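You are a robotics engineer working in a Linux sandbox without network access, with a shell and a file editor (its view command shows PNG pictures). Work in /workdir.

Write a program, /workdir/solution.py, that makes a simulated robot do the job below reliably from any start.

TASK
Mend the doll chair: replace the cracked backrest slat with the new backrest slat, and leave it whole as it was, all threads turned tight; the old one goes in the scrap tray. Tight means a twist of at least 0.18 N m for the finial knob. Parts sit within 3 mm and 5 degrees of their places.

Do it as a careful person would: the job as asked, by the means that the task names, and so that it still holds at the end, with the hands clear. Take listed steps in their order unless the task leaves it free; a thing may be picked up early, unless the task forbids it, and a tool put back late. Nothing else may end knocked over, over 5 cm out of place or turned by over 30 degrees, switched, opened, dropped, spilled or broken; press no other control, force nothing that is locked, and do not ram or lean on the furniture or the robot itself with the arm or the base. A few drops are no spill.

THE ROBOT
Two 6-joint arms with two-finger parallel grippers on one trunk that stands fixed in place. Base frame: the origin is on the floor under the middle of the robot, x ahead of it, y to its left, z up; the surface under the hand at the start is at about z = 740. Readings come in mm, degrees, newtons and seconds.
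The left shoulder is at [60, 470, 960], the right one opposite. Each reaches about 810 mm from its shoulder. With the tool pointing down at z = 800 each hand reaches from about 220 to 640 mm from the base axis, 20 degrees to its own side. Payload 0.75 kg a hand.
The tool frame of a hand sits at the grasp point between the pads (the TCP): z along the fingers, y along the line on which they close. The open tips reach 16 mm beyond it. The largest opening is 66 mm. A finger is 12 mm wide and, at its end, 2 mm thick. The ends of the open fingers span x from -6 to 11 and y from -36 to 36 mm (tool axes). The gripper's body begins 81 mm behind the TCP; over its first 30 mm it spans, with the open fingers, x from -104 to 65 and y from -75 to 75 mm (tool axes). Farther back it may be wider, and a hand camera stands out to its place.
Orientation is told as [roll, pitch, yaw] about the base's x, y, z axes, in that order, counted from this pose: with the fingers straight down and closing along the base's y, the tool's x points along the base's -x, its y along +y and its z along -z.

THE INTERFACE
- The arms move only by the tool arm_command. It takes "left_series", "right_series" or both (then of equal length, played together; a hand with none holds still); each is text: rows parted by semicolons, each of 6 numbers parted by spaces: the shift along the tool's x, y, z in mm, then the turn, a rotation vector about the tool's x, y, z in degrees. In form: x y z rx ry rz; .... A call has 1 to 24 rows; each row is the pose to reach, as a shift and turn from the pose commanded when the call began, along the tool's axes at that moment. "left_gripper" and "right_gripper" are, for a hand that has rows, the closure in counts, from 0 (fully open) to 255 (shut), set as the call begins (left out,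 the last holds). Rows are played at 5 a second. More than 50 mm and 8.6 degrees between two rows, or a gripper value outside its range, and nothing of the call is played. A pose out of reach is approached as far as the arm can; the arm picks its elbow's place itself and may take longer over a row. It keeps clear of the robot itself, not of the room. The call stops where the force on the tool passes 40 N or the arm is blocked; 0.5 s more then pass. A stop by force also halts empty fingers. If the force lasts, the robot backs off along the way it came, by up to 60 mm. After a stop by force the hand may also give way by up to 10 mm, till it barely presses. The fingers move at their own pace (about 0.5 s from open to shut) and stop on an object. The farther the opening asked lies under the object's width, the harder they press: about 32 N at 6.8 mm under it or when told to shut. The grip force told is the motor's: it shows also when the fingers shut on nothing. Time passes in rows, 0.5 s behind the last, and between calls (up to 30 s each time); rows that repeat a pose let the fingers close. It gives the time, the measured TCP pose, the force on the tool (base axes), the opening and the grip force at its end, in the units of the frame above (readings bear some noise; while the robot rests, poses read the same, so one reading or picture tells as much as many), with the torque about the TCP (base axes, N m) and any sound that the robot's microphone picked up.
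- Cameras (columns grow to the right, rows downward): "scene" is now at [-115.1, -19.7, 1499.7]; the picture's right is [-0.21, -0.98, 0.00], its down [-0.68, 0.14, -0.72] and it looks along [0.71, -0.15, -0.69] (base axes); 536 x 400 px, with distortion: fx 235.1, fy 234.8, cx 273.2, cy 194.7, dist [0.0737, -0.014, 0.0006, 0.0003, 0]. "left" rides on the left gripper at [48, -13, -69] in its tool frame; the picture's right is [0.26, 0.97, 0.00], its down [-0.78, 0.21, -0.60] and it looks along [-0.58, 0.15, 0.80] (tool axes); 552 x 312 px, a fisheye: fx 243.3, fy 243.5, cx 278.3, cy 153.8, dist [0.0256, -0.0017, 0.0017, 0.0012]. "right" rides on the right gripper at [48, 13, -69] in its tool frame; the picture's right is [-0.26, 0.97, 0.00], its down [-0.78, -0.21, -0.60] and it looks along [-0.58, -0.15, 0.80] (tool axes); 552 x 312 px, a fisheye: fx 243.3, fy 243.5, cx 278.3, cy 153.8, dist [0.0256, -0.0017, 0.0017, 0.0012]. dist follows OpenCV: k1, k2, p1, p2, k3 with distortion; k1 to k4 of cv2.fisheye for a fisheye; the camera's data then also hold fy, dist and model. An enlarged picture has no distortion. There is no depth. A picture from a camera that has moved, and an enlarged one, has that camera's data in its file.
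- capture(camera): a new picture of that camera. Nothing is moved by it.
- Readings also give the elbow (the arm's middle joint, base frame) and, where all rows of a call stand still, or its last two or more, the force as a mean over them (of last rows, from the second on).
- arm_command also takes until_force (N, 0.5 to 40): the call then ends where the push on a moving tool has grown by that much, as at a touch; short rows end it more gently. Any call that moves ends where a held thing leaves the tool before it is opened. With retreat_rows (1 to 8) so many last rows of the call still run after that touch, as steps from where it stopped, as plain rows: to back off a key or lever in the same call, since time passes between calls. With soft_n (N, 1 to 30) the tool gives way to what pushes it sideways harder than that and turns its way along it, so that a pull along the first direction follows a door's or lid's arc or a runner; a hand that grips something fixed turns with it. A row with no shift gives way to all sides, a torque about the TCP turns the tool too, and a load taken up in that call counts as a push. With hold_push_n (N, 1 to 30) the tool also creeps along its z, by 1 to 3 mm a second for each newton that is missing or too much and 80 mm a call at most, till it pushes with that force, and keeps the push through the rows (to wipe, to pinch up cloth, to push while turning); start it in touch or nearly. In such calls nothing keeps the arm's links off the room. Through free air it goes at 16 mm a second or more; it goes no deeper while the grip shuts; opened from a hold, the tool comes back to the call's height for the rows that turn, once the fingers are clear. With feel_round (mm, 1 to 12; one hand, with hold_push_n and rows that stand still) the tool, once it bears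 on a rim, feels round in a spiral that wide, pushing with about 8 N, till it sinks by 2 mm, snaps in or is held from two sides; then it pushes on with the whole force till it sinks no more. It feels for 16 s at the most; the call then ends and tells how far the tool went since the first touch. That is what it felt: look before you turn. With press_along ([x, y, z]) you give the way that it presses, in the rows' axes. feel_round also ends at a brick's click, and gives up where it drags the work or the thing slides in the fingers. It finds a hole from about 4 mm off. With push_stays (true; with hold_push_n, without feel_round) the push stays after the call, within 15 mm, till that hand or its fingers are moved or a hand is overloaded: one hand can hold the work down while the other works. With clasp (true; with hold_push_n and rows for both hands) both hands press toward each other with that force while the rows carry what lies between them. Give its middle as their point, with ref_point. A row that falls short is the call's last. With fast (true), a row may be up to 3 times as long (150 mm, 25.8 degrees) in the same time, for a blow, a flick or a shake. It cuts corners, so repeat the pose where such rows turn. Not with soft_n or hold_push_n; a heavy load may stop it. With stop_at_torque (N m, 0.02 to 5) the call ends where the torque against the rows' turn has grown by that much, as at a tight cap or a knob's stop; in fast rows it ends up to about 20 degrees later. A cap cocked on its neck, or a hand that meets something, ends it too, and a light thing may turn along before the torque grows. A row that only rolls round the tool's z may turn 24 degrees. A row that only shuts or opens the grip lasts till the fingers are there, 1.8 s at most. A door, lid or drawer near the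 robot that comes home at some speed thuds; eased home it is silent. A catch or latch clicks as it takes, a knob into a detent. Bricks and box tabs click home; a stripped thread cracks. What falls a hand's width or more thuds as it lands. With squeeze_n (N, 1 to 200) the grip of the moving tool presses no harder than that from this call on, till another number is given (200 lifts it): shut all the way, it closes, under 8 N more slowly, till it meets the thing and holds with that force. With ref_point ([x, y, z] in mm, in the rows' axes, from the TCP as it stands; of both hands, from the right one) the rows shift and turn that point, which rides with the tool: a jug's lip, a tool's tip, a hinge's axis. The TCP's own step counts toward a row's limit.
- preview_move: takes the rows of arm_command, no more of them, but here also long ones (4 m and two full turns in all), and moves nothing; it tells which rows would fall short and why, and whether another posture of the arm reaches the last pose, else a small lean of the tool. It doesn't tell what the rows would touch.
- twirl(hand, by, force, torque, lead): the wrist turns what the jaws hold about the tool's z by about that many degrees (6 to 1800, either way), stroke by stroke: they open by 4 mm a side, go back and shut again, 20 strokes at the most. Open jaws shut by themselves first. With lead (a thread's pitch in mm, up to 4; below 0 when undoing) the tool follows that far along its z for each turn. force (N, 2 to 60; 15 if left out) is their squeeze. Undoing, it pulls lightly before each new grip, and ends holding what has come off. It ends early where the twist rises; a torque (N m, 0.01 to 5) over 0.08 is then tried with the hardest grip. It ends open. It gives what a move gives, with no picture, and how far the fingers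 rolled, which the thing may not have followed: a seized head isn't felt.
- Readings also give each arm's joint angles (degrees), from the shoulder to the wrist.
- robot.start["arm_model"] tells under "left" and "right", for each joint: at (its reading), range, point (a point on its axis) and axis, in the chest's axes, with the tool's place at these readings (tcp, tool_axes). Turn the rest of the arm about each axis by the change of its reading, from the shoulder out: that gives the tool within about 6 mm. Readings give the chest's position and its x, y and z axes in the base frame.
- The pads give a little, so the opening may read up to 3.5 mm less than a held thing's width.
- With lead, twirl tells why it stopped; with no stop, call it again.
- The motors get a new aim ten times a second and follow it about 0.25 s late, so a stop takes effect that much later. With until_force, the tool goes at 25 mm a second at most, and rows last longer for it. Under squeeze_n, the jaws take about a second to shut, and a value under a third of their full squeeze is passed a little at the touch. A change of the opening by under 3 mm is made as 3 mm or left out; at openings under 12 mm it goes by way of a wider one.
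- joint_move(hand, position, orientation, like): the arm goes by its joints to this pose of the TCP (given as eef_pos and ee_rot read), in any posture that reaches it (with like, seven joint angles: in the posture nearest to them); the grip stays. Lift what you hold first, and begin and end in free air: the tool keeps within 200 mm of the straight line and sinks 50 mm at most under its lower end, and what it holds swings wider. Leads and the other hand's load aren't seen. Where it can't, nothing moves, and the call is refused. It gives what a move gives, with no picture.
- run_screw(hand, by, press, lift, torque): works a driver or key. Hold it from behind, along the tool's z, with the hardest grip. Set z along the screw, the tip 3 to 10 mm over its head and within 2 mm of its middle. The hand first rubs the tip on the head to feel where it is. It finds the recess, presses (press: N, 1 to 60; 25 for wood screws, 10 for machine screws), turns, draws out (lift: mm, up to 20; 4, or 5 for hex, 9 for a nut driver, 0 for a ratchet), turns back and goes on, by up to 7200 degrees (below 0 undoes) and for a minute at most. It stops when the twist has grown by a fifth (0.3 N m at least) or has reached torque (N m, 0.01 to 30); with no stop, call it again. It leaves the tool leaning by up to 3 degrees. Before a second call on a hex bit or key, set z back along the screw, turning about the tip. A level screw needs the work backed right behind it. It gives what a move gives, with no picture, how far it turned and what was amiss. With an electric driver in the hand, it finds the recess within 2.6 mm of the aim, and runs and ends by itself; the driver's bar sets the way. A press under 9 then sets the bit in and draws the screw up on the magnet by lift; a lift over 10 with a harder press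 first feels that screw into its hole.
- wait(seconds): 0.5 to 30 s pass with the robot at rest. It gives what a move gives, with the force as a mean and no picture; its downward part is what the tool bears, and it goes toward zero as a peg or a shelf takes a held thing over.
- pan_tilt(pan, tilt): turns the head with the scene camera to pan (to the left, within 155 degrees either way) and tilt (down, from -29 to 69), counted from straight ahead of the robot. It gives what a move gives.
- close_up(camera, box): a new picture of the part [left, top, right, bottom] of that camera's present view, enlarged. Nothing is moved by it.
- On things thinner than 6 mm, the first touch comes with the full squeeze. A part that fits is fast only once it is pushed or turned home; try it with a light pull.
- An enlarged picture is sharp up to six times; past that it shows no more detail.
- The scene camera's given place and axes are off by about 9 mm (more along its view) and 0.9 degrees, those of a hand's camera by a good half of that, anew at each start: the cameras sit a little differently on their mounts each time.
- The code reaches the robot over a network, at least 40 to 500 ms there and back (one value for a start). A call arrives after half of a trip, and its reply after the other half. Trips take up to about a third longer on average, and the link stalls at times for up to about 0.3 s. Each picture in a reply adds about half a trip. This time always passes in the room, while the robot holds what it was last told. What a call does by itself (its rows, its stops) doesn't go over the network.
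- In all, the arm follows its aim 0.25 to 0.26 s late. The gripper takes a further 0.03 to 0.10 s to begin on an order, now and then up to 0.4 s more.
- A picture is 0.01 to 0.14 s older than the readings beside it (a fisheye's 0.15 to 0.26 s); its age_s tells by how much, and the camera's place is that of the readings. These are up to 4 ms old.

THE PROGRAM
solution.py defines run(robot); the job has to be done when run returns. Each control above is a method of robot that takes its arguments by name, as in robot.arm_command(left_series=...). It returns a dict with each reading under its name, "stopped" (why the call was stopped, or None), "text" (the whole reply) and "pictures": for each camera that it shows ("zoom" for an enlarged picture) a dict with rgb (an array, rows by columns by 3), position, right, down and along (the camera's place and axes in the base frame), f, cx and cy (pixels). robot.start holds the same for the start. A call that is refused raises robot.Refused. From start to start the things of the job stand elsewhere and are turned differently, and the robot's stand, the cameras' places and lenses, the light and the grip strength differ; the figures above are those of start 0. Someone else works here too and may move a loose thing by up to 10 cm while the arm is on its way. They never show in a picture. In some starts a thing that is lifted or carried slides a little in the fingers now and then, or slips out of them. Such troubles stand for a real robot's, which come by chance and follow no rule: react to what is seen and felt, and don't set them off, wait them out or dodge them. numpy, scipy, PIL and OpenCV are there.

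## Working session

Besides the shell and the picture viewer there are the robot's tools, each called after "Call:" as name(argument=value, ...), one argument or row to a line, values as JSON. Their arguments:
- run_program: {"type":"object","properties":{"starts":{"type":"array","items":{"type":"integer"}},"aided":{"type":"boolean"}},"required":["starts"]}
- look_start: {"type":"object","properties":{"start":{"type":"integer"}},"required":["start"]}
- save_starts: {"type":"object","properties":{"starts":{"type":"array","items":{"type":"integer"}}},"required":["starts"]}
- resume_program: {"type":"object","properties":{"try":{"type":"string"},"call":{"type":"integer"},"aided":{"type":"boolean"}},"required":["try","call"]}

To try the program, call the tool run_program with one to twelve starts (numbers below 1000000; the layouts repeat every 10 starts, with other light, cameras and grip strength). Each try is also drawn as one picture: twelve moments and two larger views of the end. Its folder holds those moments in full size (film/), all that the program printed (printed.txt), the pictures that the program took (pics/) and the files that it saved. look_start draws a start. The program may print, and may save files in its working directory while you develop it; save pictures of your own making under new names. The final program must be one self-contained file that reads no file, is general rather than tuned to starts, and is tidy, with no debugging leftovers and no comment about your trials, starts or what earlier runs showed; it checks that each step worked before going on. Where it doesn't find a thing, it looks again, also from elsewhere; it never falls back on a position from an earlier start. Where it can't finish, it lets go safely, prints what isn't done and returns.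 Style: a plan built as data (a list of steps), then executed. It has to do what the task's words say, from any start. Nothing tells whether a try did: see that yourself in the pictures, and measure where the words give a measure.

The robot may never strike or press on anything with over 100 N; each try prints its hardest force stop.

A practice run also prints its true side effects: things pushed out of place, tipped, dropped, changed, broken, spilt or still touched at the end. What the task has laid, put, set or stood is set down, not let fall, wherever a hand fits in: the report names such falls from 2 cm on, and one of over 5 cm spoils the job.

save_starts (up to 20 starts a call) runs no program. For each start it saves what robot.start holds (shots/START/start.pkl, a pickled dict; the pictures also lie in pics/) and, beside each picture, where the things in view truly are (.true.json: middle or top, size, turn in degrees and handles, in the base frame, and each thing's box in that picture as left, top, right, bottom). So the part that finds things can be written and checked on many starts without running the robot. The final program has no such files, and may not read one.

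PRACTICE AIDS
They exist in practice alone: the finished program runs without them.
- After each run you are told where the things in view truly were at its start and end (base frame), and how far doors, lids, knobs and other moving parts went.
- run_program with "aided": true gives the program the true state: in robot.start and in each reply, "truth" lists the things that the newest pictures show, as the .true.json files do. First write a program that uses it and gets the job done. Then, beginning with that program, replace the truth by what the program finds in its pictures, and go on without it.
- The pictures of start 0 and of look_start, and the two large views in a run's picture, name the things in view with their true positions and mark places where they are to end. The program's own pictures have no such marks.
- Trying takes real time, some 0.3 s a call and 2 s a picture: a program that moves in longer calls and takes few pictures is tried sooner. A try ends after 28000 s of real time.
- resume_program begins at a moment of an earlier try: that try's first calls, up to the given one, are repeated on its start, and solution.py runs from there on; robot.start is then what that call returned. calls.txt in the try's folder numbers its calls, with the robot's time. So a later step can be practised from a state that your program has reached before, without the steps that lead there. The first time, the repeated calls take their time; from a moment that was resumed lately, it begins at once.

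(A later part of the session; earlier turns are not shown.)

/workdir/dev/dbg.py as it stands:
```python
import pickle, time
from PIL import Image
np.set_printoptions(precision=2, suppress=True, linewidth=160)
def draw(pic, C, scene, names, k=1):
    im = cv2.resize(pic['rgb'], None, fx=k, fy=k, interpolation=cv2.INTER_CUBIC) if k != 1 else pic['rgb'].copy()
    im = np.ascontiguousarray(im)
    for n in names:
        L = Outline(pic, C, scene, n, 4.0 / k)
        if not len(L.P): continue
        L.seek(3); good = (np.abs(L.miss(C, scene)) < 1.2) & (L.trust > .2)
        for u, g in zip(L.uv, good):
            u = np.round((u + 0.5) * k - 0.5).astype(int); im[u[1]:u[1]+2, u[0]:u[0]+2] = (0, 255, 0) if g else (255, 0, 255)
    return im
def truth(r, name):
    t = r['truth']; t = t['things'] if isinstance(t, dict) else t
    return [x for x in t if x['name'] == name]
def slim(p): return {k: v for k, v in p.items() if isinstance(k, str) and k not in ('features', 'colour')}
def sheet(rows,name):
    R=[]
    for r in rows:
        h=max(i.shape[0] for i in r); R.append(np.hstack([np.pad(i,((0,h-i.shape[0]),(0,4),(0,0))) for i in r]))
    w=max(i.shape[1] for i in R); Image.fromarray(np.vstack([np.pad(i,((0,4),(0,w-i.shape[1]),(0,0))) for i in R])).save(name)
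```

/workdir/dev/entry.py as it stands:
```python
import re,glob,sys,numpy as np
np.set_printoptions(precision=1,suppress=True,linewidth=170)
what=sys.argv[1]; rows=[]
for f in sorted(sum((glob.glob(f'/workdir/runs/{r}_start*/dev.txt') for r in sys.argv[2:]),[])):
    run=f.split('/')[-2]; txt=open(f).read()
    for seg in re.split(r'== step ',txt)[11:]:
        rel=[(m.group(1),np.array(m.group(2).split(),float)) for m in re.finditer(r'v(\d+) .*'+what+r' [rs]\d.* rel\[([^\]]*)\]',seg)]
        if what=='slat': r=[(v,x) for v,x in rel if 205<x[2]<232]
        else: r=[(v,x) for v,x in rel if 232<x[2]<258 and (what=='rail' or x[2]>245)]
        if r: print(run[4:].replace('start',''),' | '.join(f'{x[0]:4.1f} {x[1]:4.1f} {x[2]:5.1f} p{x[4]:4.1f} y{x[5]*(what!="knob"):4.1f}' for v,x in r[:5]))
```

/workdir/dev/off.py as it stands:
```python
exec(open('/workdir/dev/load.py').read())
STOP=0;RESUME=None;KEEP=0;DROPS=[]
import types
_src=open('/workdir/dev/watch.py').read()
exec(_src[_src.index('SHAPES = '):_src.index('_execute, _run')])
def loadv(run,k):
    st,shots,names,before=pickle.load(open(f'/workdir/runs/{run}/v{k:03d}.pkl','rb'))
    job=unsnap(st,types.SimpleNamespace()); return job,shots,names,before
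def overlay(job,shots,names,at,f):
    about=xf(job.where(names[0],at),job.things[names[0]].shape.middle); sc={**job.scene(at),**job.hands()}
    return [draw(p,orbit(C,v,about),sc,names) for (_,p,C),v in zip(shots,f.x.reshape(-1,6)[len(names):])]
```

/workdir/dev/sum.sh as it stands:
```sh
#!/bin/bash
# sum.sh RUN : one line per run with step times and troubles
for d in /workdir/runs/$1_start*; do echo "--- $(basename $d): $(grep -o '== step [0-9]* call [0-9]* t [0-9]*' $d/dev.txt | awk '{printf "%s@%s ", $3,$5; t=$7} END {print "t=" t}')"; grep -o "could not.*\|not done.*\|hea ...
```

Call:
run_program(
  starts=[60,61,62,63,64,65,66,67,68,69],
)

```text
start 60: the program ran to its end; ended at 992 s after 536 calls; force stops 0; side effects: none; picture: runs/046_start60/film.png
truly, at the start (base frame, mm): doll chair middle [397.0, -81.0, 864.0], turned -111.0 degrees; backrest slat middle [297.0, -301.0, 763.0], turned -79.0 degrees; backrest slat middle [457.0, -104.0, 937.0], turned -111.0 degrees; crest rail middle [457.0, -104.0, 977.0], turned -111.0 degrees; finial knob middle [483.0, -33.0, 998.0], turned -111.0 degrees; finial knob middle [430.0, -174.0, 998.0], turned -111.0 degrees; cracked backrest slat middle [457.0, -104.0, 891.0], turned -111.0 degrees; doll scrap top [522.0, -321.0, 744.0], turned -97.0 degrees
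truly, at the end (base frame, mm): doll chair middle [398.0, -80.0, 864.0], turned -110.0 degrees; backrest slat middle [458.0, -102.0, 891.0], turned -110.0 degrees; backrest slat middle [458.0, -101.0, 937.0], turned -110.0 degrees; crest rail middle [457.0, -102.0, 977.0], turned -110.0 degrees; finial knob middle [484.0, -32.0, 998.0], turned -151.0 degrees; finial knob middle [432.0, -173.0, 998.0], turned 165.0 degrees; cracked backrest slat middle [524.0, -321.0, 767.0], turned -6.0 degrees; doll scrap top [522.0, -321.0, 744.0], turned -97.0 degrees; long spacer middle [348.0, 373.0, 750.0], turned -180.0 degrees; short spacer middle [322.0, 302.0, 750.0], turned 0.0 degrees; long spacer middle [346.0, 444.0, 750.0], turned 1.0 degrees; scrap tray middle [522.0, -321.0, 755.0], turned -97.0 degrees; short spacer middle [414.0, 301.0, 750.0], turned 2.0 degrees; long spacer middle [484.0, 372.0, 750.0], turned -1.0 degrees; long spacer middle [482.0, 443.0, 750.0], turned 179.0 degrees; short spacer middle [506.0, 302.0, 750.0], turned -1.0 degrees
steps 20

start 61: the program ran to its end; ended at 934 s after 528 calls; force stops 0; side effects: none; picture: runs/046_start61/film.png
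truly, at the start (base frame, mm): doll chair middle [382.0, -89.0, 864.0], turned -58.0 degrees; backrest slat middle [338.0, -323.0, 763.0], turned -64.0 degrees; backrest slat middle [437.0, -56.0, 937.0], turned -58.0 degrees; crest rail middle [437.0, -56.0, 977.0], turned -58.0 degrees; finial knob middle [397.0, 8.0, 998.0], turned -58.0 degrees; finial knob middle [476.0, -120.0, 998.0], turned -58.0 degrees; cracked backrest slat middle [437.0, -56.0, 891.0], turned -58.0 degrees; doll scrap top [503.0, -326.0, 744.0], turned -82.0 degrees; short spacer middle [322.0, 302.0, 750.0], turned 0.0 degrees
truly, at the end (base frame, mm): doll chair middle [370.0, -100.0, 864.0], turned -58.0 degrees; backrest slat middle [425.0, -67.0, 891.0], turned -58.0 degrees; backrest slat middle [425.0, -68.0, 937.0], turned -58.0 degrees; crest rail middle [424.0, -68.0, 977.0], turned -58.0 degrees; finial knob middle [386.0, -3.0, 998.0], turned -116.0 degrees; finial knob middle [464.0, -131.0, 998.0], turned -142.0 degrees; cracked backrest slat middle [501.0, -322.0, 767.0], turned -172.0 degrees; doll scrap top [503.0, -326.0, 744.0], turned -82.0 degrees; long spacer middle [348.0, 373.0, 750.0], turned -180.0 degrees; short spacer middle [322.0, 302.0, 750.0], turned 0.0 degrees; scrap tray middle [503.0, -326.0, 755.0], turned -82.0 degrees; long spacer middle [346.0, 444.0, 750.0], turned 1.0 degrees; short spacer middle [414.0, 301.0, 750.0], turned 2.0 degrees; long spacer middle [484.0, 372.0, 750.0], turned -1.0 degrees; long spacer middle [482.0, 443.0, 750.0], turned 179.0 degrees; short spacer middle [506.0, 302.0, 750.0], turned -1.0 degrees
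steps 20

start 62: the program ran to its end; ended at 1191 s after 550 calls; force stops 0; side effects: none; picture: runs/046_start62/film.png
truly, at the start (base frame, mm): doll chair middle [387.0, -103.0, 864.0], turned -80.0 degrees; backrest slat middle [318.0, -327.0, 763.0], turned -103.0 degrees; backrest slat middle [450.0, -92.0, 937.0], turned -80.0 degrees; crest rail middle [450.0, -92.0, 977.0], turned -80.0 degrees; finial knob middle [437.0, -18.0, 998.0], turned -80.0 degrees; finial knob middle [463.0, -166.0, 998.0], turned -80.0 degrees; cracked backrest slat middle [450.0, -92.0, 891.0], turned -80.0 degrees; doll scrap top [478.0, -355.0, 744.0], turned -55.0 degrees; long spacer middle [346.0, 444.0, 750.0], turned 1.0 degrees; long spacer middle [348.0, 373.0, 750.0], turned -180.0 degrees; scrap tray middle [478.0, -355.0, 755.0], turned -55.0 degrees; short spacer middle [322.0, 302.0, 750.0], turned 0.0 degrees; long spacer middle [482.0, 443.0, 750.0], turned 179.0 degrees
truly, at the end (base frame, mm): doll chair middle [390.0, -102.0, 864.0], turned -80.0 degrees; backrest slat middle [453.0, -91.0, 891.0], turned -80.0 degrees; backrest slat middle [453.0, -91.0, 937.0], turned -80.0 degrees; crest rail middle [453.0, -91.0, 977.0], turned -80.0 degrees; finial knob middle [441.0, -17.0, 998.0], turned 172.0 degrees; finial knob middle [466.0, -165.0, 998.0], turned -167.0 degrees; cracked backrest slat middle [480.0, -353.0, 767.0], turned -145.0 degrees; doll scrap top [478.0, -355.0, 744.0], turned -55.0 degrees; scrap tray middle [478.0, -355.0, 755.0], turned -55.0 degrees; long spacer middle [348.0, 373.0, 750.0], turned -180.0 degrees; short spacer middle [322.0, 302.0, 750.0], turned 0.0 degrees; long spacer middle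 [346.0, 444.0, 750.0], turned 1.0 degrees; short spacer middle [414.0, 301.0, 750.0], turned 2.0 degrees; long spacer middle [484.0, 372.0, 750.0], turned -1.0 degrees; long spacer middle [482.0, 443.0, 750.0], turned 179.0 degrees; short spacer middle [506.0, 302.0, 750.0], turned -1.0 degrees
steps 20

start 63: the program ran to its end; ended at 1052 s after 554 calls; force stops 0; side effects: none; picture: runs/046_start63/film.png
truly, at the start (base frame, mm): doll chair middle [361.0, -61.0, 864.0], turned -87.0 degrees; backrest slat middle [361.0, -267.0, 763.0], turned -56.0 degrees; backrest slat middle [425.0, -58.0, 937.0], turned -87.0 degrees; crest rail middle [425.0, -58.0, 977.0], turned -87.0 degrees; finial knob middle [421.0, 16.0, 998.0], turned -87.0 degrees; finial knob middle [428.0, -133.0, 998.0], turned -87.0 degrees; cracked backrest slat middle [425.0, -58.0, 891.0], turned -87.0 degrees; doll scrap top [537.0, -359.0, 744.0], turned -124.0 degrees; long spacer middle [346.0, 444.0, 750.0], turned 1.0 degrees; long spacer middle [348.0, 373.0, 750.0], turned -180.0 degrees; short spacer middle [322.0, 302.0, 750.0], turned 0.0 degrees; long spacer middle [482.0, 443.0, 750.0], turned 179.0 degrees
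truly, at the end (base frame, mm): doll chair middle [365.0, -67.0, 864.0], turned -87.0 degrees; backrest slat middle [429.0, -63.0, 891.0], turned -87.0 degrees; backrest slat middle [429.0, -63.0, 937.0], turned -87.0 degrees; crest rail middle [429.0, -63.0, 977.0], turned -87.0 degrees; finial knob middle [425.0, 12.0, 998.0], turned -131.0 degrees; finial knob middle [433.0, -138.0, 998.0], turned -175.0 degrees; cracked backrest slat middle [538.0, -360.0, 767.0], turned -35.0 degrees; long spacer middle [348.0, 373.0, 750.0], turned -180.0 degrees; short spacer middle [322.0, 302.0, 750.0], turned 0.0 degrees; scrap tray middle [537.0, -359.0, 755.0], turned -124.0 degrees; long spacer middle [346.0, 444.0, 750.0], turned 1.0 degrees; short spacer middle [414.0, 301.0, 750.0], turned 2.0 degrees; long spacer middle [484.0, 372.0, 750.0], turned -1.0 degrees; long spacer middle [482.0, 443.0, 750.0], turned 179.0 degrees; short spacer middle [506.0, 302.0, 750.0], turned -1.0 degrees
steps 20

start 64: the program ran to its end; ended at 1111 s after 540 calls; force stops 0; side effects: none; picture: runs/046_start64/film.png
truly, at the start (base frame, mm): doll chair middle [387.0, -49.0, 864.0], turned -115.0 degrees; backrest slat middle [341.0, -322.0, 763.0], turned -59.0 degrees; backrest slat middle [445.0, -76.0, 937.0], turned -115.0 degrees; crest rail middle [445.0, -76.0, 977.0], turned -115.0 degrees; finial knob middle [477.0, -8.0, 998.0], turned -115.0 degrees; finial knob middle [413.0, -144.0, 998.0], turned -115.0 degrees; cracked backrest slat middle [445.0, -76.0, 891.0], turned -115.0 degrees; doll scrap top [508.0, -353.0, 744.0], turned -99.0 degrees; long spacer middle [346.0, 444.0, 750.0], turned 1.0 degrees; long spacer middle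 [348.0, 373.0, 750.0], turned -180.0 degrees; scrap tray middle [508.0, -353.0, 755.0], turned -99.0 degrees; short spacer middle [322.0, 302.0, 750.0], turned 0.0 degrees; long spacer middle [482.0, 443.0, 750.0], turned 179.0 degrees
truly, at the end (base frame, mm): doll chair middle [387.0, -51.0, 864.0], turned -115.0 degrees; backrest slat middle [445.0, -77.0, 891.0], turned -115.0 degrees; backrest slat middle [445.0, -78.0, 937.0], turned -115.0 degrees; crest rail middle [445.0, -78.0, 977.0], turned -115.0 degrees; finial knob middle [477.0, -10.0, 998.0], turned -157.0 degrees; finial knob middle [414.0, -146.0, 998.0], turned 158.0 degrees; cracked backrest slat middle [511.0, -350.0, 767.0], turned -8.0 degrees; doll scrap top [508.0, -353.0, 744.0], turned -99.0 degrees; scrap tray middle [508.0, -353.0, 755.0], turned -99.0 degrees; long spacer middle [348.0, 373.0, 750.0], turned -180.0 degrees; short spacer middle [322.0, 302.0, 750.0], turned 0.0 degrees; long spacer middle [346.0, 444.0, 750.0], turned 1.0 degrees; short spacer middle [414.0, 301.0, 750.0], turned 2.0 degrees; long spacer middle [484.0, 372.0, 750.0], turned -1.0 degrees; long spacer middle [482.0, 443.0, 750.0], turned 179.0 degrees; short spacer middle [506.0, 302.0, 750.0], turned -1.0 degrees
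steps 20

start 65: the program ran to its end; ended at 974 s after 531 calls; force stops 0; side effects: none; picture: runs/046_start65/film.png
truly, at the start (base frame, mm): doll chair middle [420.0, -95.0, 864.0], turned -89.0 degrees; backrest slat middle [308.0, -325.0, 763.0], turned -85.0 degrees; backrest slat middle [484.0, -94.0, 937.0], turned -89.0 degrees; crest rail middle [484.0, -94.0, 977.0], turned -89.0 degrees; finial knob middle [482.0, -19.0, 998.0], turned -89.0 degrees; finial knob middle [485.0, -169.0, 998.0], turned -89.0 degrees; cracked backrest slat middle [484.0, -94.0, 891.0], turned -89.0 degrees; doll scrap top [530.0, -344.0, 744.0], turned -107.0 degrees; long spacer middle [346.0, 444.0, 750.0], turned 1.0 degrees; long spacer middle [348.0, 373.0, 750.0], turned -180.0 degrees; short spacer middle [322.0, 302.0, 750.0], turned 0.0 degrees; long spacer middle [482.0, 443.0, 750.0], turned 179.0 degrees
truly, at the end (base frame, mm): doll chair middle [421.0, -96.0, 864.0], turned -89.0 degrees; backrest slat middle [484.0, -96.0, 891.0], turned -89.0 degrees; backrest slat middle [485.0, -95.0, 937.0], turned -89.0 degrees; crest rail middle [485.0, -94.0, 977.0], turned -89.0 degrees; finial knob middle [483.0, -20.0, 998.0], turned -152.0 degrees; finial knob middle [486.0, -170.0, 998.0], turned -176.0 degrees; cracked backrest slat middle [532.0, -342.0, 767.0], turned -16.0 degrees; doll scrap top [530.0, -344.0, 744.0], turned -107.0 degrees; long spacer middle [348.0, 373.0, 750.0], turned -180.0 degrees; short spacer middle [322.0, 302.0, 750.0], turned 0.0 degrees; scrap tray middle [530.0, -344.0, 755.0], turned -107.0 degrees; long spacer middle [346.0, 444.0, 750.0], turned 1.0 degrees; short spacer middle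 [414.0, 301.0, 750.0], turned 2.0 degrees; long spacer middle [484.0, 372.0, 750.0], turned -1.0 degrees; long spacer middle [482.0, 443.0, 750.0], turned 179.0 degrees; short spacer middle [506.0, 302.0, 750.0], turned -1.0 degrees
steps 20

start 66: the program ran to its end; ended at 1114 s after 547 calls; force stops 0; side effects: none; picture: runs/046_start66/film.png
truly, at the start (base frame, mm): doll chair middle [360.0, -76.0, 864.0], turned -98.0 degrees; backrest slat middle [296.0, -308.0, 763.0], turned -70.0 degrees; backrest slat middle [423.0, -85.0, 937.0], turned -98.0 degrees; crest rail middle [423.0, -85.0, 977.0], turned -98.0 degrees; finial knob middle [434.0, -11.0, 998.0], turned -98.0 degrees; finial knob middle [413.0, -159.0, 998.0], turned -98.0 degrees; cracked backrest slat middle [423.0, -85.0, 891.0], turned -98.0 degrees; doll scrap top [481.0, -325.0, 744.0], turned -71.0 degrees
truly, at the end (base frame, mm): doll chair middle [360.0, -75.0, 864.0], turned -98.0 degrees; backrest slat middle [423.0, -84.0, 891.0], turned -98.0 degrees; backrest slat middle [424.0, -83.0, 937.0], turned -98.0 degrees; crest rail middle [423.0, -84.0, 977.0], turned -98.0 degrees; finial knob middle [434.0, -9.0, 998.0], turned -140.0 degrees; finial knob middle [413.0, -158.0, 998.0], turned 131.0 degrees; cracked backrest slat middle [483.0, -321.0, 767.0], turned -161.0 degrees; doll scrap top [481.0, -325.0, 744.0], turned -71.0 degrees; scrap tray middle [481.0, -325.0, 755.0], turned -71.0 degrees; long spacer middle [348.0, 373.0, 750.0], turned -180.0 degrees; short spacer middle [322.0, 302.0, 750.0], turned 0.0 degrees; long spacer middle [346.0, 444.0, 750.0], turned 1.0 degrees; short spacer middle [414.0, 301.0, 750.0],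 turned 2.0 degrees; long spacer middle [484.0, 372.0, 750.0], turned -1.0 degrees; long spacer middle [482.0, 443.0, 750.0], turned 179.0 degrees; short spacer middle [506.0, 302.0, 750.0], turned -1.0 degrees
steps 20

start 67: the program ran to its end; ended at 922 s after 520 calls; force stops 0; side effects: none; picture: runs/046_start67/film.png
truly, at the start (base frame, mm): doll chair middle [394.0, -81.0, 864.0], turned -67.0 degrees; backrest slat middle [332.0, -313.0, 763.0], turned -88.0 degrees; backrest slat middle [453.0, -56.0, 937.0], turned -67.0 degrees; crest rail middle [453.0, -56.0, 977.0], turned -67.0 degrees; finial knob middle [423.0, 13.0, 998.0], turned -67.0 degrees; finial knob middle [482.0, -124.0, 998.0], turned -67.0 degrees; cracked backrest slat middle [453.0, -56.0, 891.0], turned -67.0 degrees; doll scrap top [481.0, -308.0, 744.0], turned -79.0 degrees; scrap tray middle [481.0, -308.0, 755.0], turned -79.0 degrees; short spacer middle [322.0, 302.0, 750.0], turned 0.0 degrees
truly, at the end (base frame, mm): doll chair middle [384.0, -78.0, 864.0], turned -67.0 degrees; backrest slat middle [442.0, -53.0, 891.0], turned -67.0 degrees; backrest slat middle [442.0, -53.0, 937.0], turned -67.0 degrees; crest rail middle [442.0, -54.0, 977.0], turned -67.0 degrees; finial knob middle [413.0, 16.0, 998.0], turned -131.0 degrees; finial knob middle [472.0, -122.0, 998.0], turned -152.0 degrees; cracked backrest slat middle [482.0, -303.0, 767.0], turned -169.0 degrees; doll scrap top [481.0, -308.0, 744.0], turned -79.0 degrees; scrap tray middle [481.0, -308.0, 755.0], turned -79.0 degrees; long spacer middle [348.0, 373.0, 750.0], turned -180.0 degrees; short spacer middle [322.0, 302.0, 750.0], turned 0.0 degrees; long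 spacer middle [346.0, 444.0, 750.0], turned 1.0 degrees; short spacer middle [414.0, 301.0, 750.0], turned 2.0 degrees; long spacer middle [484.0, 372.0, 750.0], turned -1.0 degrees; long spacer middle [482.0, 443.0, 750.0], turned 179.0 degrees; short spacer middle [506.0, 302.0, 750.0], turned -1.0 degrees
steps 20

start 68: the program ran to its end; ended at 1088 s after 562 calls; force stops 0; side effects: none; picture: runs/046_start68/film.png
truly, at the start (base frame, mm): doll chair middle [412.0, -93.0, 864.0], turned -107.0 degrees; backrest slat middle [309.0, -315.0, 763.0], turned -96.0 degrees; backrest slat middle [474.0, -112.0, 937.0], turned -107.0 degrees; crest rail middle [474.0, -112.0, 977.0], turned -107.0 degrees; finial knob middle [495.0, -40.0, 998.0], turned -107.0 degrees; finial knob middle [452.0, -183.0, 998.0], turned -107.0 degrees; cracked backrest slat middle [474.0, -112.0, 891.0], turned -107.0 degrees; doll scrap top [477.0, -303.0, 744.0], turned -98.0 degrees; long spacer middle [346.0, 444.0, 750.0], turned 1.0 degrees; long spacer middle [348.0, 373.0, 750.0], turned -180.0 degrees; scrap tray middle [477.0, -303.0, 755.0], turned -98.0 degrees; short spacer middle [322.0, 302.0, 750.0], turned 0.0 degrees; long spacer middle [482.0, 443.0, 750.0], turned 179.0 degrees
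truly, at the end (base frame, mm): doll chair middle [415.0, -102.0, 864.0], turned -107.0 degrees; backrest slat middle [477.0, -119.0, 891.0], turned -106.0 degrees; backrest slat middle [476.0, -119.0, 937.0], turned -107.0 degrees; crest rail middle [476.0, -119.0, 977.0], turned -107.0 degrees; finial knob middle [498.0, -48.0, 998.0], turned -148.0 degrees; finial knob middle [455.0, -192.0, 998.0], turned 169.0 degrees; cracked backrest slat middle [481.0, -303.0, 767.0], turned -7.0 degrees; doll scrap top [477.0, -303.0, 744.0], turned -98.0 degrees; long spacer middle [348.0, 373.0, 750.0], turned -180.0 degrees; short spacer middle [322.0, 302.0, 750.0], turned 0.0 degrees; scrap tray middle [477.0, -303.0, 755.0], turned -98.0 degrees; long spacer middle [346.0, 444.0, 750.0], turned 1.0 degrees; short spacer middle [414.0, 301.0, 750.0], turned 2.0 degrees; long spacer middle [484.0, 372.0, 750.0], turned -1.0 degrees; long spacer middle [482.0, 443.0, 750.0], turned 179.0 degrees; short spacer middle [506.0, 302.0, 750.0], turned -1.0 degrees
steps 20

start 69: the program ran to its end; ended at 1045 s after 589 calls; force stops 0; side effects: none; picture: runs/046_start69/film.png
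truly, at the start (base frame, mm): doll chair middle [365.0, -66.0, 864.0], turned -80.0 degrees; backrest slat middle [305.0, -254.0, 763.0], turned -104.0 degrees; backrest slat middle [428.0, -56.0, 937.0], turned -80.0 degrees; crest rail middle [428.0, -56.0, 977.0], turned -80.0 degrees; finial knob middle [415.0, 18.0, 998.0], turned -80.0 degrees; finial knob middle [440.0, -130.0, 998.0], turned -80.0 degrees; cracked backrest slat middle [428.0, -56.0, 891.0], turned -80.0 degrees; doll scrap top [486.0, -326.0, 744.0], turned -95.0 degrees; short spacer middle [322.0, 302.0, 750.0], turned 0.0 degrees
truly, at the end (base frame, mm): doll chair middle [369.0, -72.0, 864.0], turned -81.0 degrees; backrest slat middle [432.0, -62.0, 891.0], turned 99.0 degrees; backrest slat middle [432.0, -61.0, 937.0], turned -81.0 degrees; crest rail middle [432.0, -62.0, 977.0], turned -81.0 degrees; finial knob middle [420.0, 13.0, 998.0], turned -167.0 degrees; finial knob middle [444.0, -135.0, 998.0], turned -167.0 degrees; cracked backrest slat middle [483.0, -323.0, 767.0], turned 175.0 degrees; doll scrap top [486.0, -326.0, 744.0], turned -95.0 degrees; long spacer middle [348.0, 373.0, 750.0], turned -180.0 degrees; scrap tray middle [486.0, -326.0, 755.0], turned -95.0 degrees; short spacer middle [322.0, 302.0, 750.0], turned 0.0 degrees; long spacer middle [346.0, 444.0, 750.0], turned 1.0 degrees; short spacer middle [414.0, 301.0, 750.0], turned 2.0 degrees; long spacer middle [484.0, 372.0, 750.0], turned -1.0 degrees; long spacer middle [482.0, 443.0, 750.0], turned 179.0 degrees; short spacer middle [506.0, 302.0, 750.0], turned -1.0 degrees
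steps 20
```

```bash
cd /workdir; dev/sum.sh 046; python3 dev/stats.py 046; python3 dev/entry.py slat 046; python3 dev/entry.py rail 046; python3 dev/i5.py 046 | tail -9 | cut -c1-250; cat dev/g8.py
```

```text
--- 046_start60: 1@5 2@17 3@26 4@41 5@82 6@95 7@134 8@147 9@175 10@201 11@230 12@266 13@302 14@334 15@374 16@423 17@464 18@517 19@534 20@536 t=992
--- 046_start61: 1@5 2@17 3@26 4@42 5@83 6@96 7@134 8@147 9@174 10@199 11@225 12@259 13@291 14@324 15@364 16@412 17@453 18@508 19@526 20@528 t=934
--- 046_start62: 1@5 2@17 3@26 4@42 5@83 6@96 7@134 8@146 9@173 10@198 11@224 12@266 13@300 14@334 15@372 16@422 17@475 18@530 19@548 20@550 t=1191
--- 046_start63: 1@5 2@17 3@26 4@41 5@81 6@94 7@132 8@145 9@172 10@199 11@230 12@261 13@293 14@341 15@379 16@431 17@480 18@535 19@552 20@554 t=1052
could not put the rail back: the rail is not where it should be
--- 046_start64: 1@5 2@17 3@26 4@41 5@81 6@94 7@133 8@145 9@173 10@198 11@225 12@258 13@294 14@327 15@368 16@418 17@470 18@520 19@538 20@540 t=1111
--- 046_start65: 1@5 2@17 3@26 4@42 5@83 6@96 7@134 8@147 9@174 10@199 11@226 12@262 13@297 14@330 15@367 16@417 17@458 18@512 19@529 20@531 t=974
--- 046_start66: 1@5 2@17 3@26 4@41 5@82 6@95 7@132 8@145 9@172 10@201 11@227 12@277 13@312 14@344 15@381 16@433 17@473 18@528 19@545 20@547 t=1114
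--- 046_start67: 1@5 2@17 3@26 4@42 5@83 6@96 7@134 8@147 9@174 10@199 11@225 12@260 13@292 14@324 15@361 16@410 17@447 18@500 19@518 20@520 t=922
--- 046_start68: 1@5 2@17 3@26 4@41 5@82 6@95 7@134 8@147 9@176 10@202 11@231 12@263 13@302 14@334 15@399 16@449 17@488 18@542 19@560 20@562 t=1088
STOP stopped in row 5 (right hand): the held thing left the tool; the comm
could not put the right knob back: the right arm was stopped: stopped in row 5 (right hand): the held thing left the tool; the commanded pos
--- 046_start69: 1@5 2@17 3@26 4@42 5@84 6@97 7@135 8@148 9@175 10@203 11@231 12@276 13@311 14@346 15@412 16@463 17@512 18@569 19@587 20@589 t=1045
STOP stopped in row 8 (right hand): the held thing left the tool; the comm
heard: thud 
could not put the right knob back: the right arm was stopped: stopped in row 8 (right hand): the held thing left the tool; the commanded pos
046_start60 twists ['0.32/0.35', '0.29/0.37'] settles 24 Fmax R 11@92 L 26@70
046_start61 twists ['0.29/0.36', '0.31/0.36'] settles 24 Fmax R 13@35 L 26@47
046_start62 twists ['0.33/0.33', '0.35/0.4'] settles 26 Fmax R 13@543 L 27@56
046_start63 twists ['0.34/0.38', '0.36/0.44'] settles 25 Fmax R 10@365 L 27@472
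046_start64 twists ['0.31/0.36', '0.35/0.33'] settles 25 Fmax R 12@532 L 26@60
046_start65 twists ['0.34/0.35', '0.37/0.39'] settles 24 Fmax R 12@524 L 26@65
046_start66 twists ['0.32/0.35', '0.32/0.41'] settles 26 Fmax R 14@92 L 26@467
046_start67 twists ['0.35/0.36', '0.34/0.34'] settles 24 Fmax R 12@512 L 26@54
046_start68 twists ['0.3/0.36', '0.33/0.39'] settles 26 Fmax R 12@554 L 26@73
046_start69 twists ['0.36/0.29', '0.28/0.4'] settles 27 Fmax R 12@581 L 25@61
look chair rs 122 med 0.97 0.78@62:100 0.79@62:089 0.8@62:088
look chair rsl 264 med 0.95 0.8@62:099 0.84@62:085 0.85@60:096
look chair sl 3 med 0.9 0.88@60:062 0.9@62:063 0.98@66:065
look knob r 381 med 0.92 0.75@66:091 0.76@60:093 0.76@60:094
look knob rs 102 med 0.86 0.7@62:029 0.73@65:006 0.73@65:029
look knob rsl 82 med 0.85 0.73@65:084 0.76@62:070 0.77@62:069
look rail r 20 med 1.0 0.98@66:062 1.0@60:034 1.0@60:059
look rail rs 50 med 0.93 0.82@65:005 0.84@63:005 0.84@63:101
look rail rsl 60 med 0.95 0.86@66:066 0.89@66:031 0.91@67:061
look slat r 40 med 0.95 0.85@66:047 0.86@64:043 0.86@67:043
look slat rs 20 med 0.93 0.61@68:042 0.62@65:044 0.63@60:044
look slat rsl 125 med 0.85 0.63@69:040 0.65@65:040 0.67@61:040
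look tray r 10 med 1.0 0.95@66:043 0.99@62:043 1.0@60:043
search140 tray s 5 med 0.83 0.77@63:042 0.79@62:042 0.83@60:042
search15 knob r 22 med 0.84 0.78@63:083 0.79@60:080 0.79@64:079
search15 rail r 11 med 1.0 1.0@60:058 1.0@61:056 1.0@62:059
search15 slat r 20 med 0.99 0.97@60:046 0.97@61:044 0.97@63:046
search25 rail r 1 med 0.87 0.87@63:060
search380 chair s 10 med 0.88 0.46@63:001 0.84@64:001 0.87@65:001
search380 slat s 10 med 1.0 0.94@63:003 0.94@64:003 0.97@61:003
search380 tray s 10 med 0.87 0.73@60:002 0.76@62:002 0.82@65:002
sight left 43 med 0.91 0.76@60 0.77@60 0.79@60
sight right 60 med 0.92 0@68 0.71@63 0.8@69
60  0.5 -0.1 224.8 p 0.2 y 0.1 |  0.3 -0.4 212.3 p 0.3 y 0.1
60 -0.1 -1.1 226.6 p 0.2 y 0.0 | -0.2 -0.4 213.6 p 0.3 y-0.1
61 -0.2  0.7 224.8 p 0.2 y-0.2 |  0.0  0.5 213.0 p 0.4 y-0.2
61 -0.1 -0.2 226.5 p 0.0 y 0.1 |  0.2  0.2 213.8 p 0.1 y 0.1
62 -0.8  1.0 226.2 p 0.7 y 0.2 | -0.1 -0.4 226.4 p 0.5 y 0.0 | -0.0 -0.6 216.2 p 0.9 y-0.0
62  0.1  0.8 224.9 p 0.5 y 0.1 |  0.1 -0.1 216.3 p 0.5 y-0.1
63 -0.2 -0.6 222.4 p 0.4 y 0.2 | -0.3 -0.3 209.9 p 0.7 y 0.2
63  0.2  0.2 221.7 p 0.1 y 0.1 |  0.2  0.2 210.2 p 0.3 y 0.2
64 -0.1  0.6 222.8 p-0.2 y 0.1 | -0.3  0.1 212.7 p-0.0 y 0.1
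64  0.8  0.5 223.8 p-0.1 y-0.1 |  0.6  0.3 213.6 p 0.0 y-0.1
65 -0.2 -0.4 225.6 p 0.2 y-0.1 |  0.0  0.2 211.9 p 0.3 y-0.1
65 -0.3 -1.0 225.5 p 0.2 y-0.1 | -0.7 -0.3 213.5 p 0.3 y-0.1
66 -0.3 -1.0 224.1 p-0.6 y 0.2 |  0.7 -1.0 226.2 p-0.5 y-0.3 |  0.5  0.1 225.5 p-0.4 y 0.1 |  0.6  0.0 210.2 p-0.3 y-0.1
66  0.3  0.2 224.2 p-0.2 y-0.0 |  0.3 -0.3 210.6 p-0.3 y-0.2
67 -0.5 -0.8 224.4 p 0.4 y 0.1 | -1.0 -0.7 212.6 p 0.7 y 0.2
67 -0.2 -0.4 223.3 p-0.1 y 0.1 | -0.2  0.2 211.4 p 0.1 y 0.2
68  0.2 -0.0 223.7 p-0.2 y 0.0 |  0.2 -0.0 209.8 p-0.0 y-0.0
68 -0.8 -1.5 226.6 p-0.2 y-0.1 | -0.0  0.2 218.5 p-0.3 y-0.2 |  0.0  0.2 206.2 p-0.2 y-0.2
69 -0.2 -1.1 224.5 p 0.0 y-0.2 | -0.2  0.2 222.9 p-0.2 y-0.2 |  0.8  0.5 210.8 p-0.2 y-0.1
69 -0.0  0.4 225.2 p-0.2 y-0.5 | -0.5  0.7 212.7 p 0.0 y-0.3
60  0.7 -0.4 254.5 p-0.1 y 0.2 |  0.6 -0.4 241.5 p-0.2 y 0.1
61  0.5 -0.1 252.3 p 0.0 y 0.0 |  0.3 -0.2 240.1 p 0.0 y-0.1
62  0.1 -0.4 252.6 p 0.6 y 0.1 |  0.4 -0.9 240.2 p 0.3 y 0.3
63  0.7 -0.5 253.5 p 0.2 y 0.0 | -0.4 -0.8 240.4 p 0.2 y 0.2
64 -0.3 -0.2 253.3 p-0.2 y 0.3 | -0.3 -0.4 240.3 p-0.1 y 0.4
65 -0.7 -1.1 254.2 p-0.1 y 0.1 | -0.5 -1.2 241.0 p 0.6 y 0.0
66  0.3 -0.4 251.7 p-0.3 y 0.1 |  0.3 -0.0 239.8 p-0.2 y 0.1
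67 -0.1 -0.2 254.2 p 0.1 y 0.1 | -0.3 -0.6 241.3 p 0.1 y 0.1
68 -0.3 -0.5 254.3 p 0.2 y-0.1 | -0.2 -0.7 242.7 p 0.3 y 0.0
69  1.0 -0.5 252.9 p 0.0 y 0.2 |  0.3 -0.5 241.4 p 0.1 y 0.2
start67 off [0.  0.7] on [0.3 0.6] sd [0.2 0.2] 3 settle [0.  0.3]
start68 off [ 0.2 -0.2] on [0.4 0.5] sd [0.6 0.6] 4 settle [ 0.  -0.1]
start69 off [0.5 0.7] on [0.1 0.7] sd [0.5 0.5] 4 settle [-0.1 -0. ]
all [0.  0.3] [0.5 0.5] within [0.4 0.4] settle [0.1 0.1] [0.4 0.4] diff [-0.   0.2] [0.5 0.5]
-0.45 0.52
tangential [-0.5 -0.4 -0.3 -0.3 -0.2 -0.2 -0.1 -0.  -0.   0.   0.   0.   0.   0.1  0.1  0.1  0.2  0.2  0.2  0.2  0.2  0.2  0.2  0.2  0.3  0.3  0.3  0.4  0.4  0.4  0.5  0.7  0.8  1.   1. ]
radial [-1.1 -0.9 -0.9 -0.9 -0.5 -0.4 -0.4 -0.4 -0.3 -0.3 -0.2 -0.2 -0.1 -0.1 -0.1  0.1  0.1  0.1  0.2  0.3  0.3  0.3  0.4  0.4  0.5  0.5  0.5  0.5  0.7  0.8  0.8  1.   1.3  1.3  1.7]
0.1685428571428571 0.3442315120344897 0.14105714285714285 0.6469725073804314
settle t 0.3867700830504567 r 0.3203642009096675
exec(open('/workdir/dev/off.py').read())
import sys,glob
for d in sorted(glob.glob('/workdir/runs/03[45]_start*')):
    L=pickle.load(open(f'{d}/log.pkl','rb')); out=[]
    for i,(n,name,kw,r) in enumerate(L):
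        if 'hold_push_n' in kw:
            a=L[i-1][3]; out.append(f"{n}: F{a['left_ft_force'][2]:.0f} dz{r['left_eef_pos'][2]-a['left_eef_pos'][2]:.0f}")
    print(d[-11:],out)
```

View /workdir/runs/046_start69/film.png

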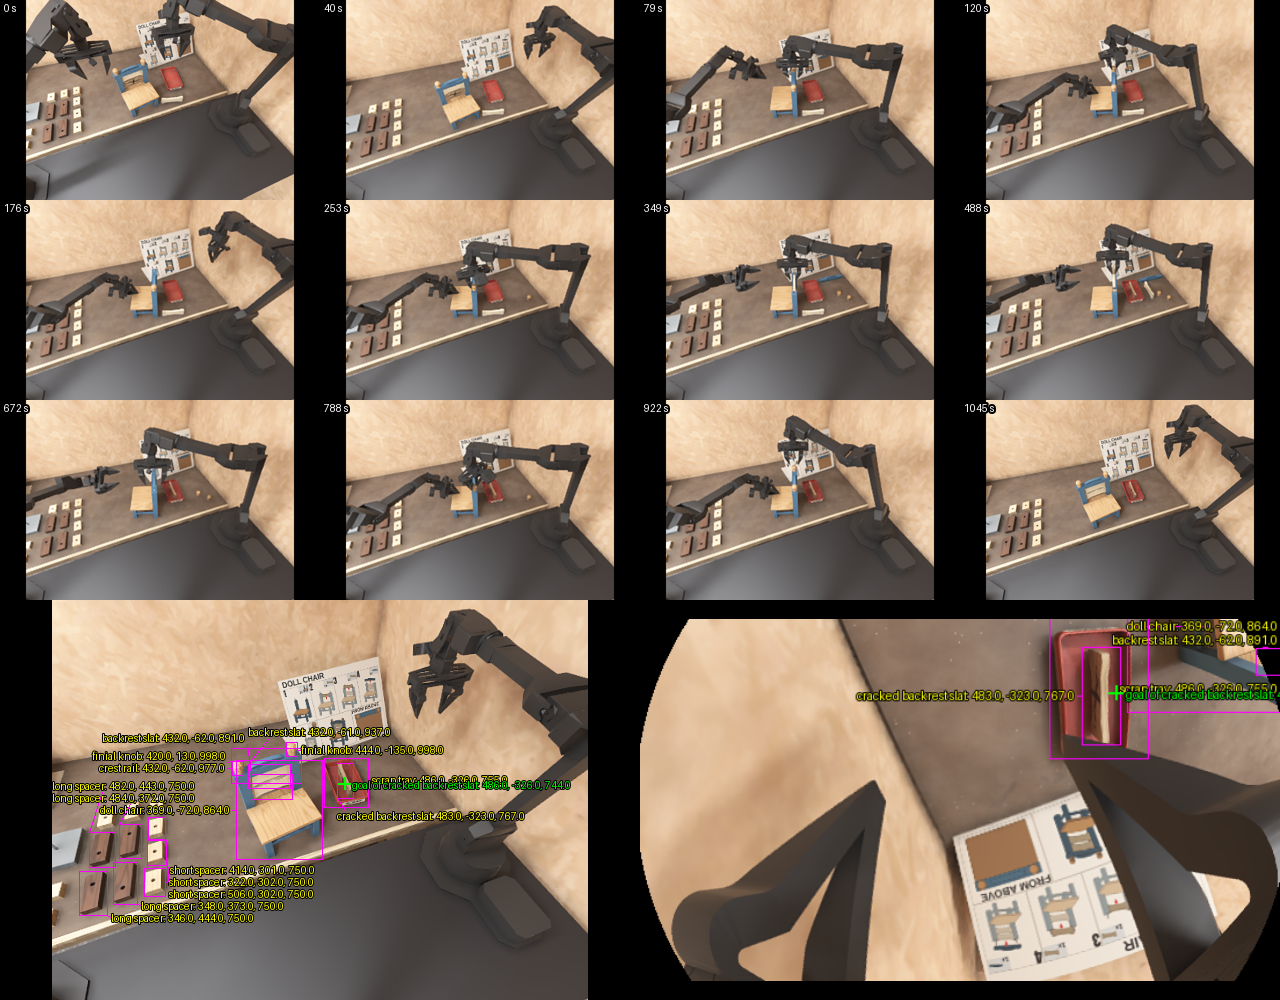

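```bash
cd /workdir && ls && ls runs | tail -30 && wc -l src/*.py && cat build.sh mk.sh
```

```text
build.sh
dev
mk.sh
pics
runs
sheet.py
shots
solution.py
src
src_bak_ctx4
src_bak_ctx5
src_bak_ctx6
src_bak_ctx7
start0
035_start50
035_start51
035_start52
035_start53
035_start54
035_start55
035_start56
035_start57
035_start58
035_start59
036_start58
037_start58
038_start58
039_start58
040_start58
041_start58
042_start58
043_start58
044_start49
045_start49
046_start60
046_start61
046_start62
046_start63
046_start64
046_start65
046_start66
046_start67
046_start68
046_start69
  103 src/10_geom.py
  143 src/20_models.py
  289 src/30_vision.py
  216 src/40_arm.py
  289 src/50_bench.py
  735 src/60_job.py
   56 src/70_plan.py
 1831 total
#!/bin/bash
# build.sh [extra files] : concatenates the sources into solution.py
cd /workdir; cat src/*.py "$@" > solution.py
#!/bin/bash
# [DROPS='[(step,frac,tilt,low)]'] mk.sh STOP [RESUME_RUN STEP] : builds the development version
cd /workdir; R=None; [ -n "$2" ] && R="('$2',$3)"
(cat src/*.py dev/dbg.py; echo "STOP=${1:-0}; RESUME=$R; KEEP=${KEEP:-1}; DROPS=${DROPS:-[]}"; cat dev/watch.py) > solution.py; python3 -c "import solution"
```

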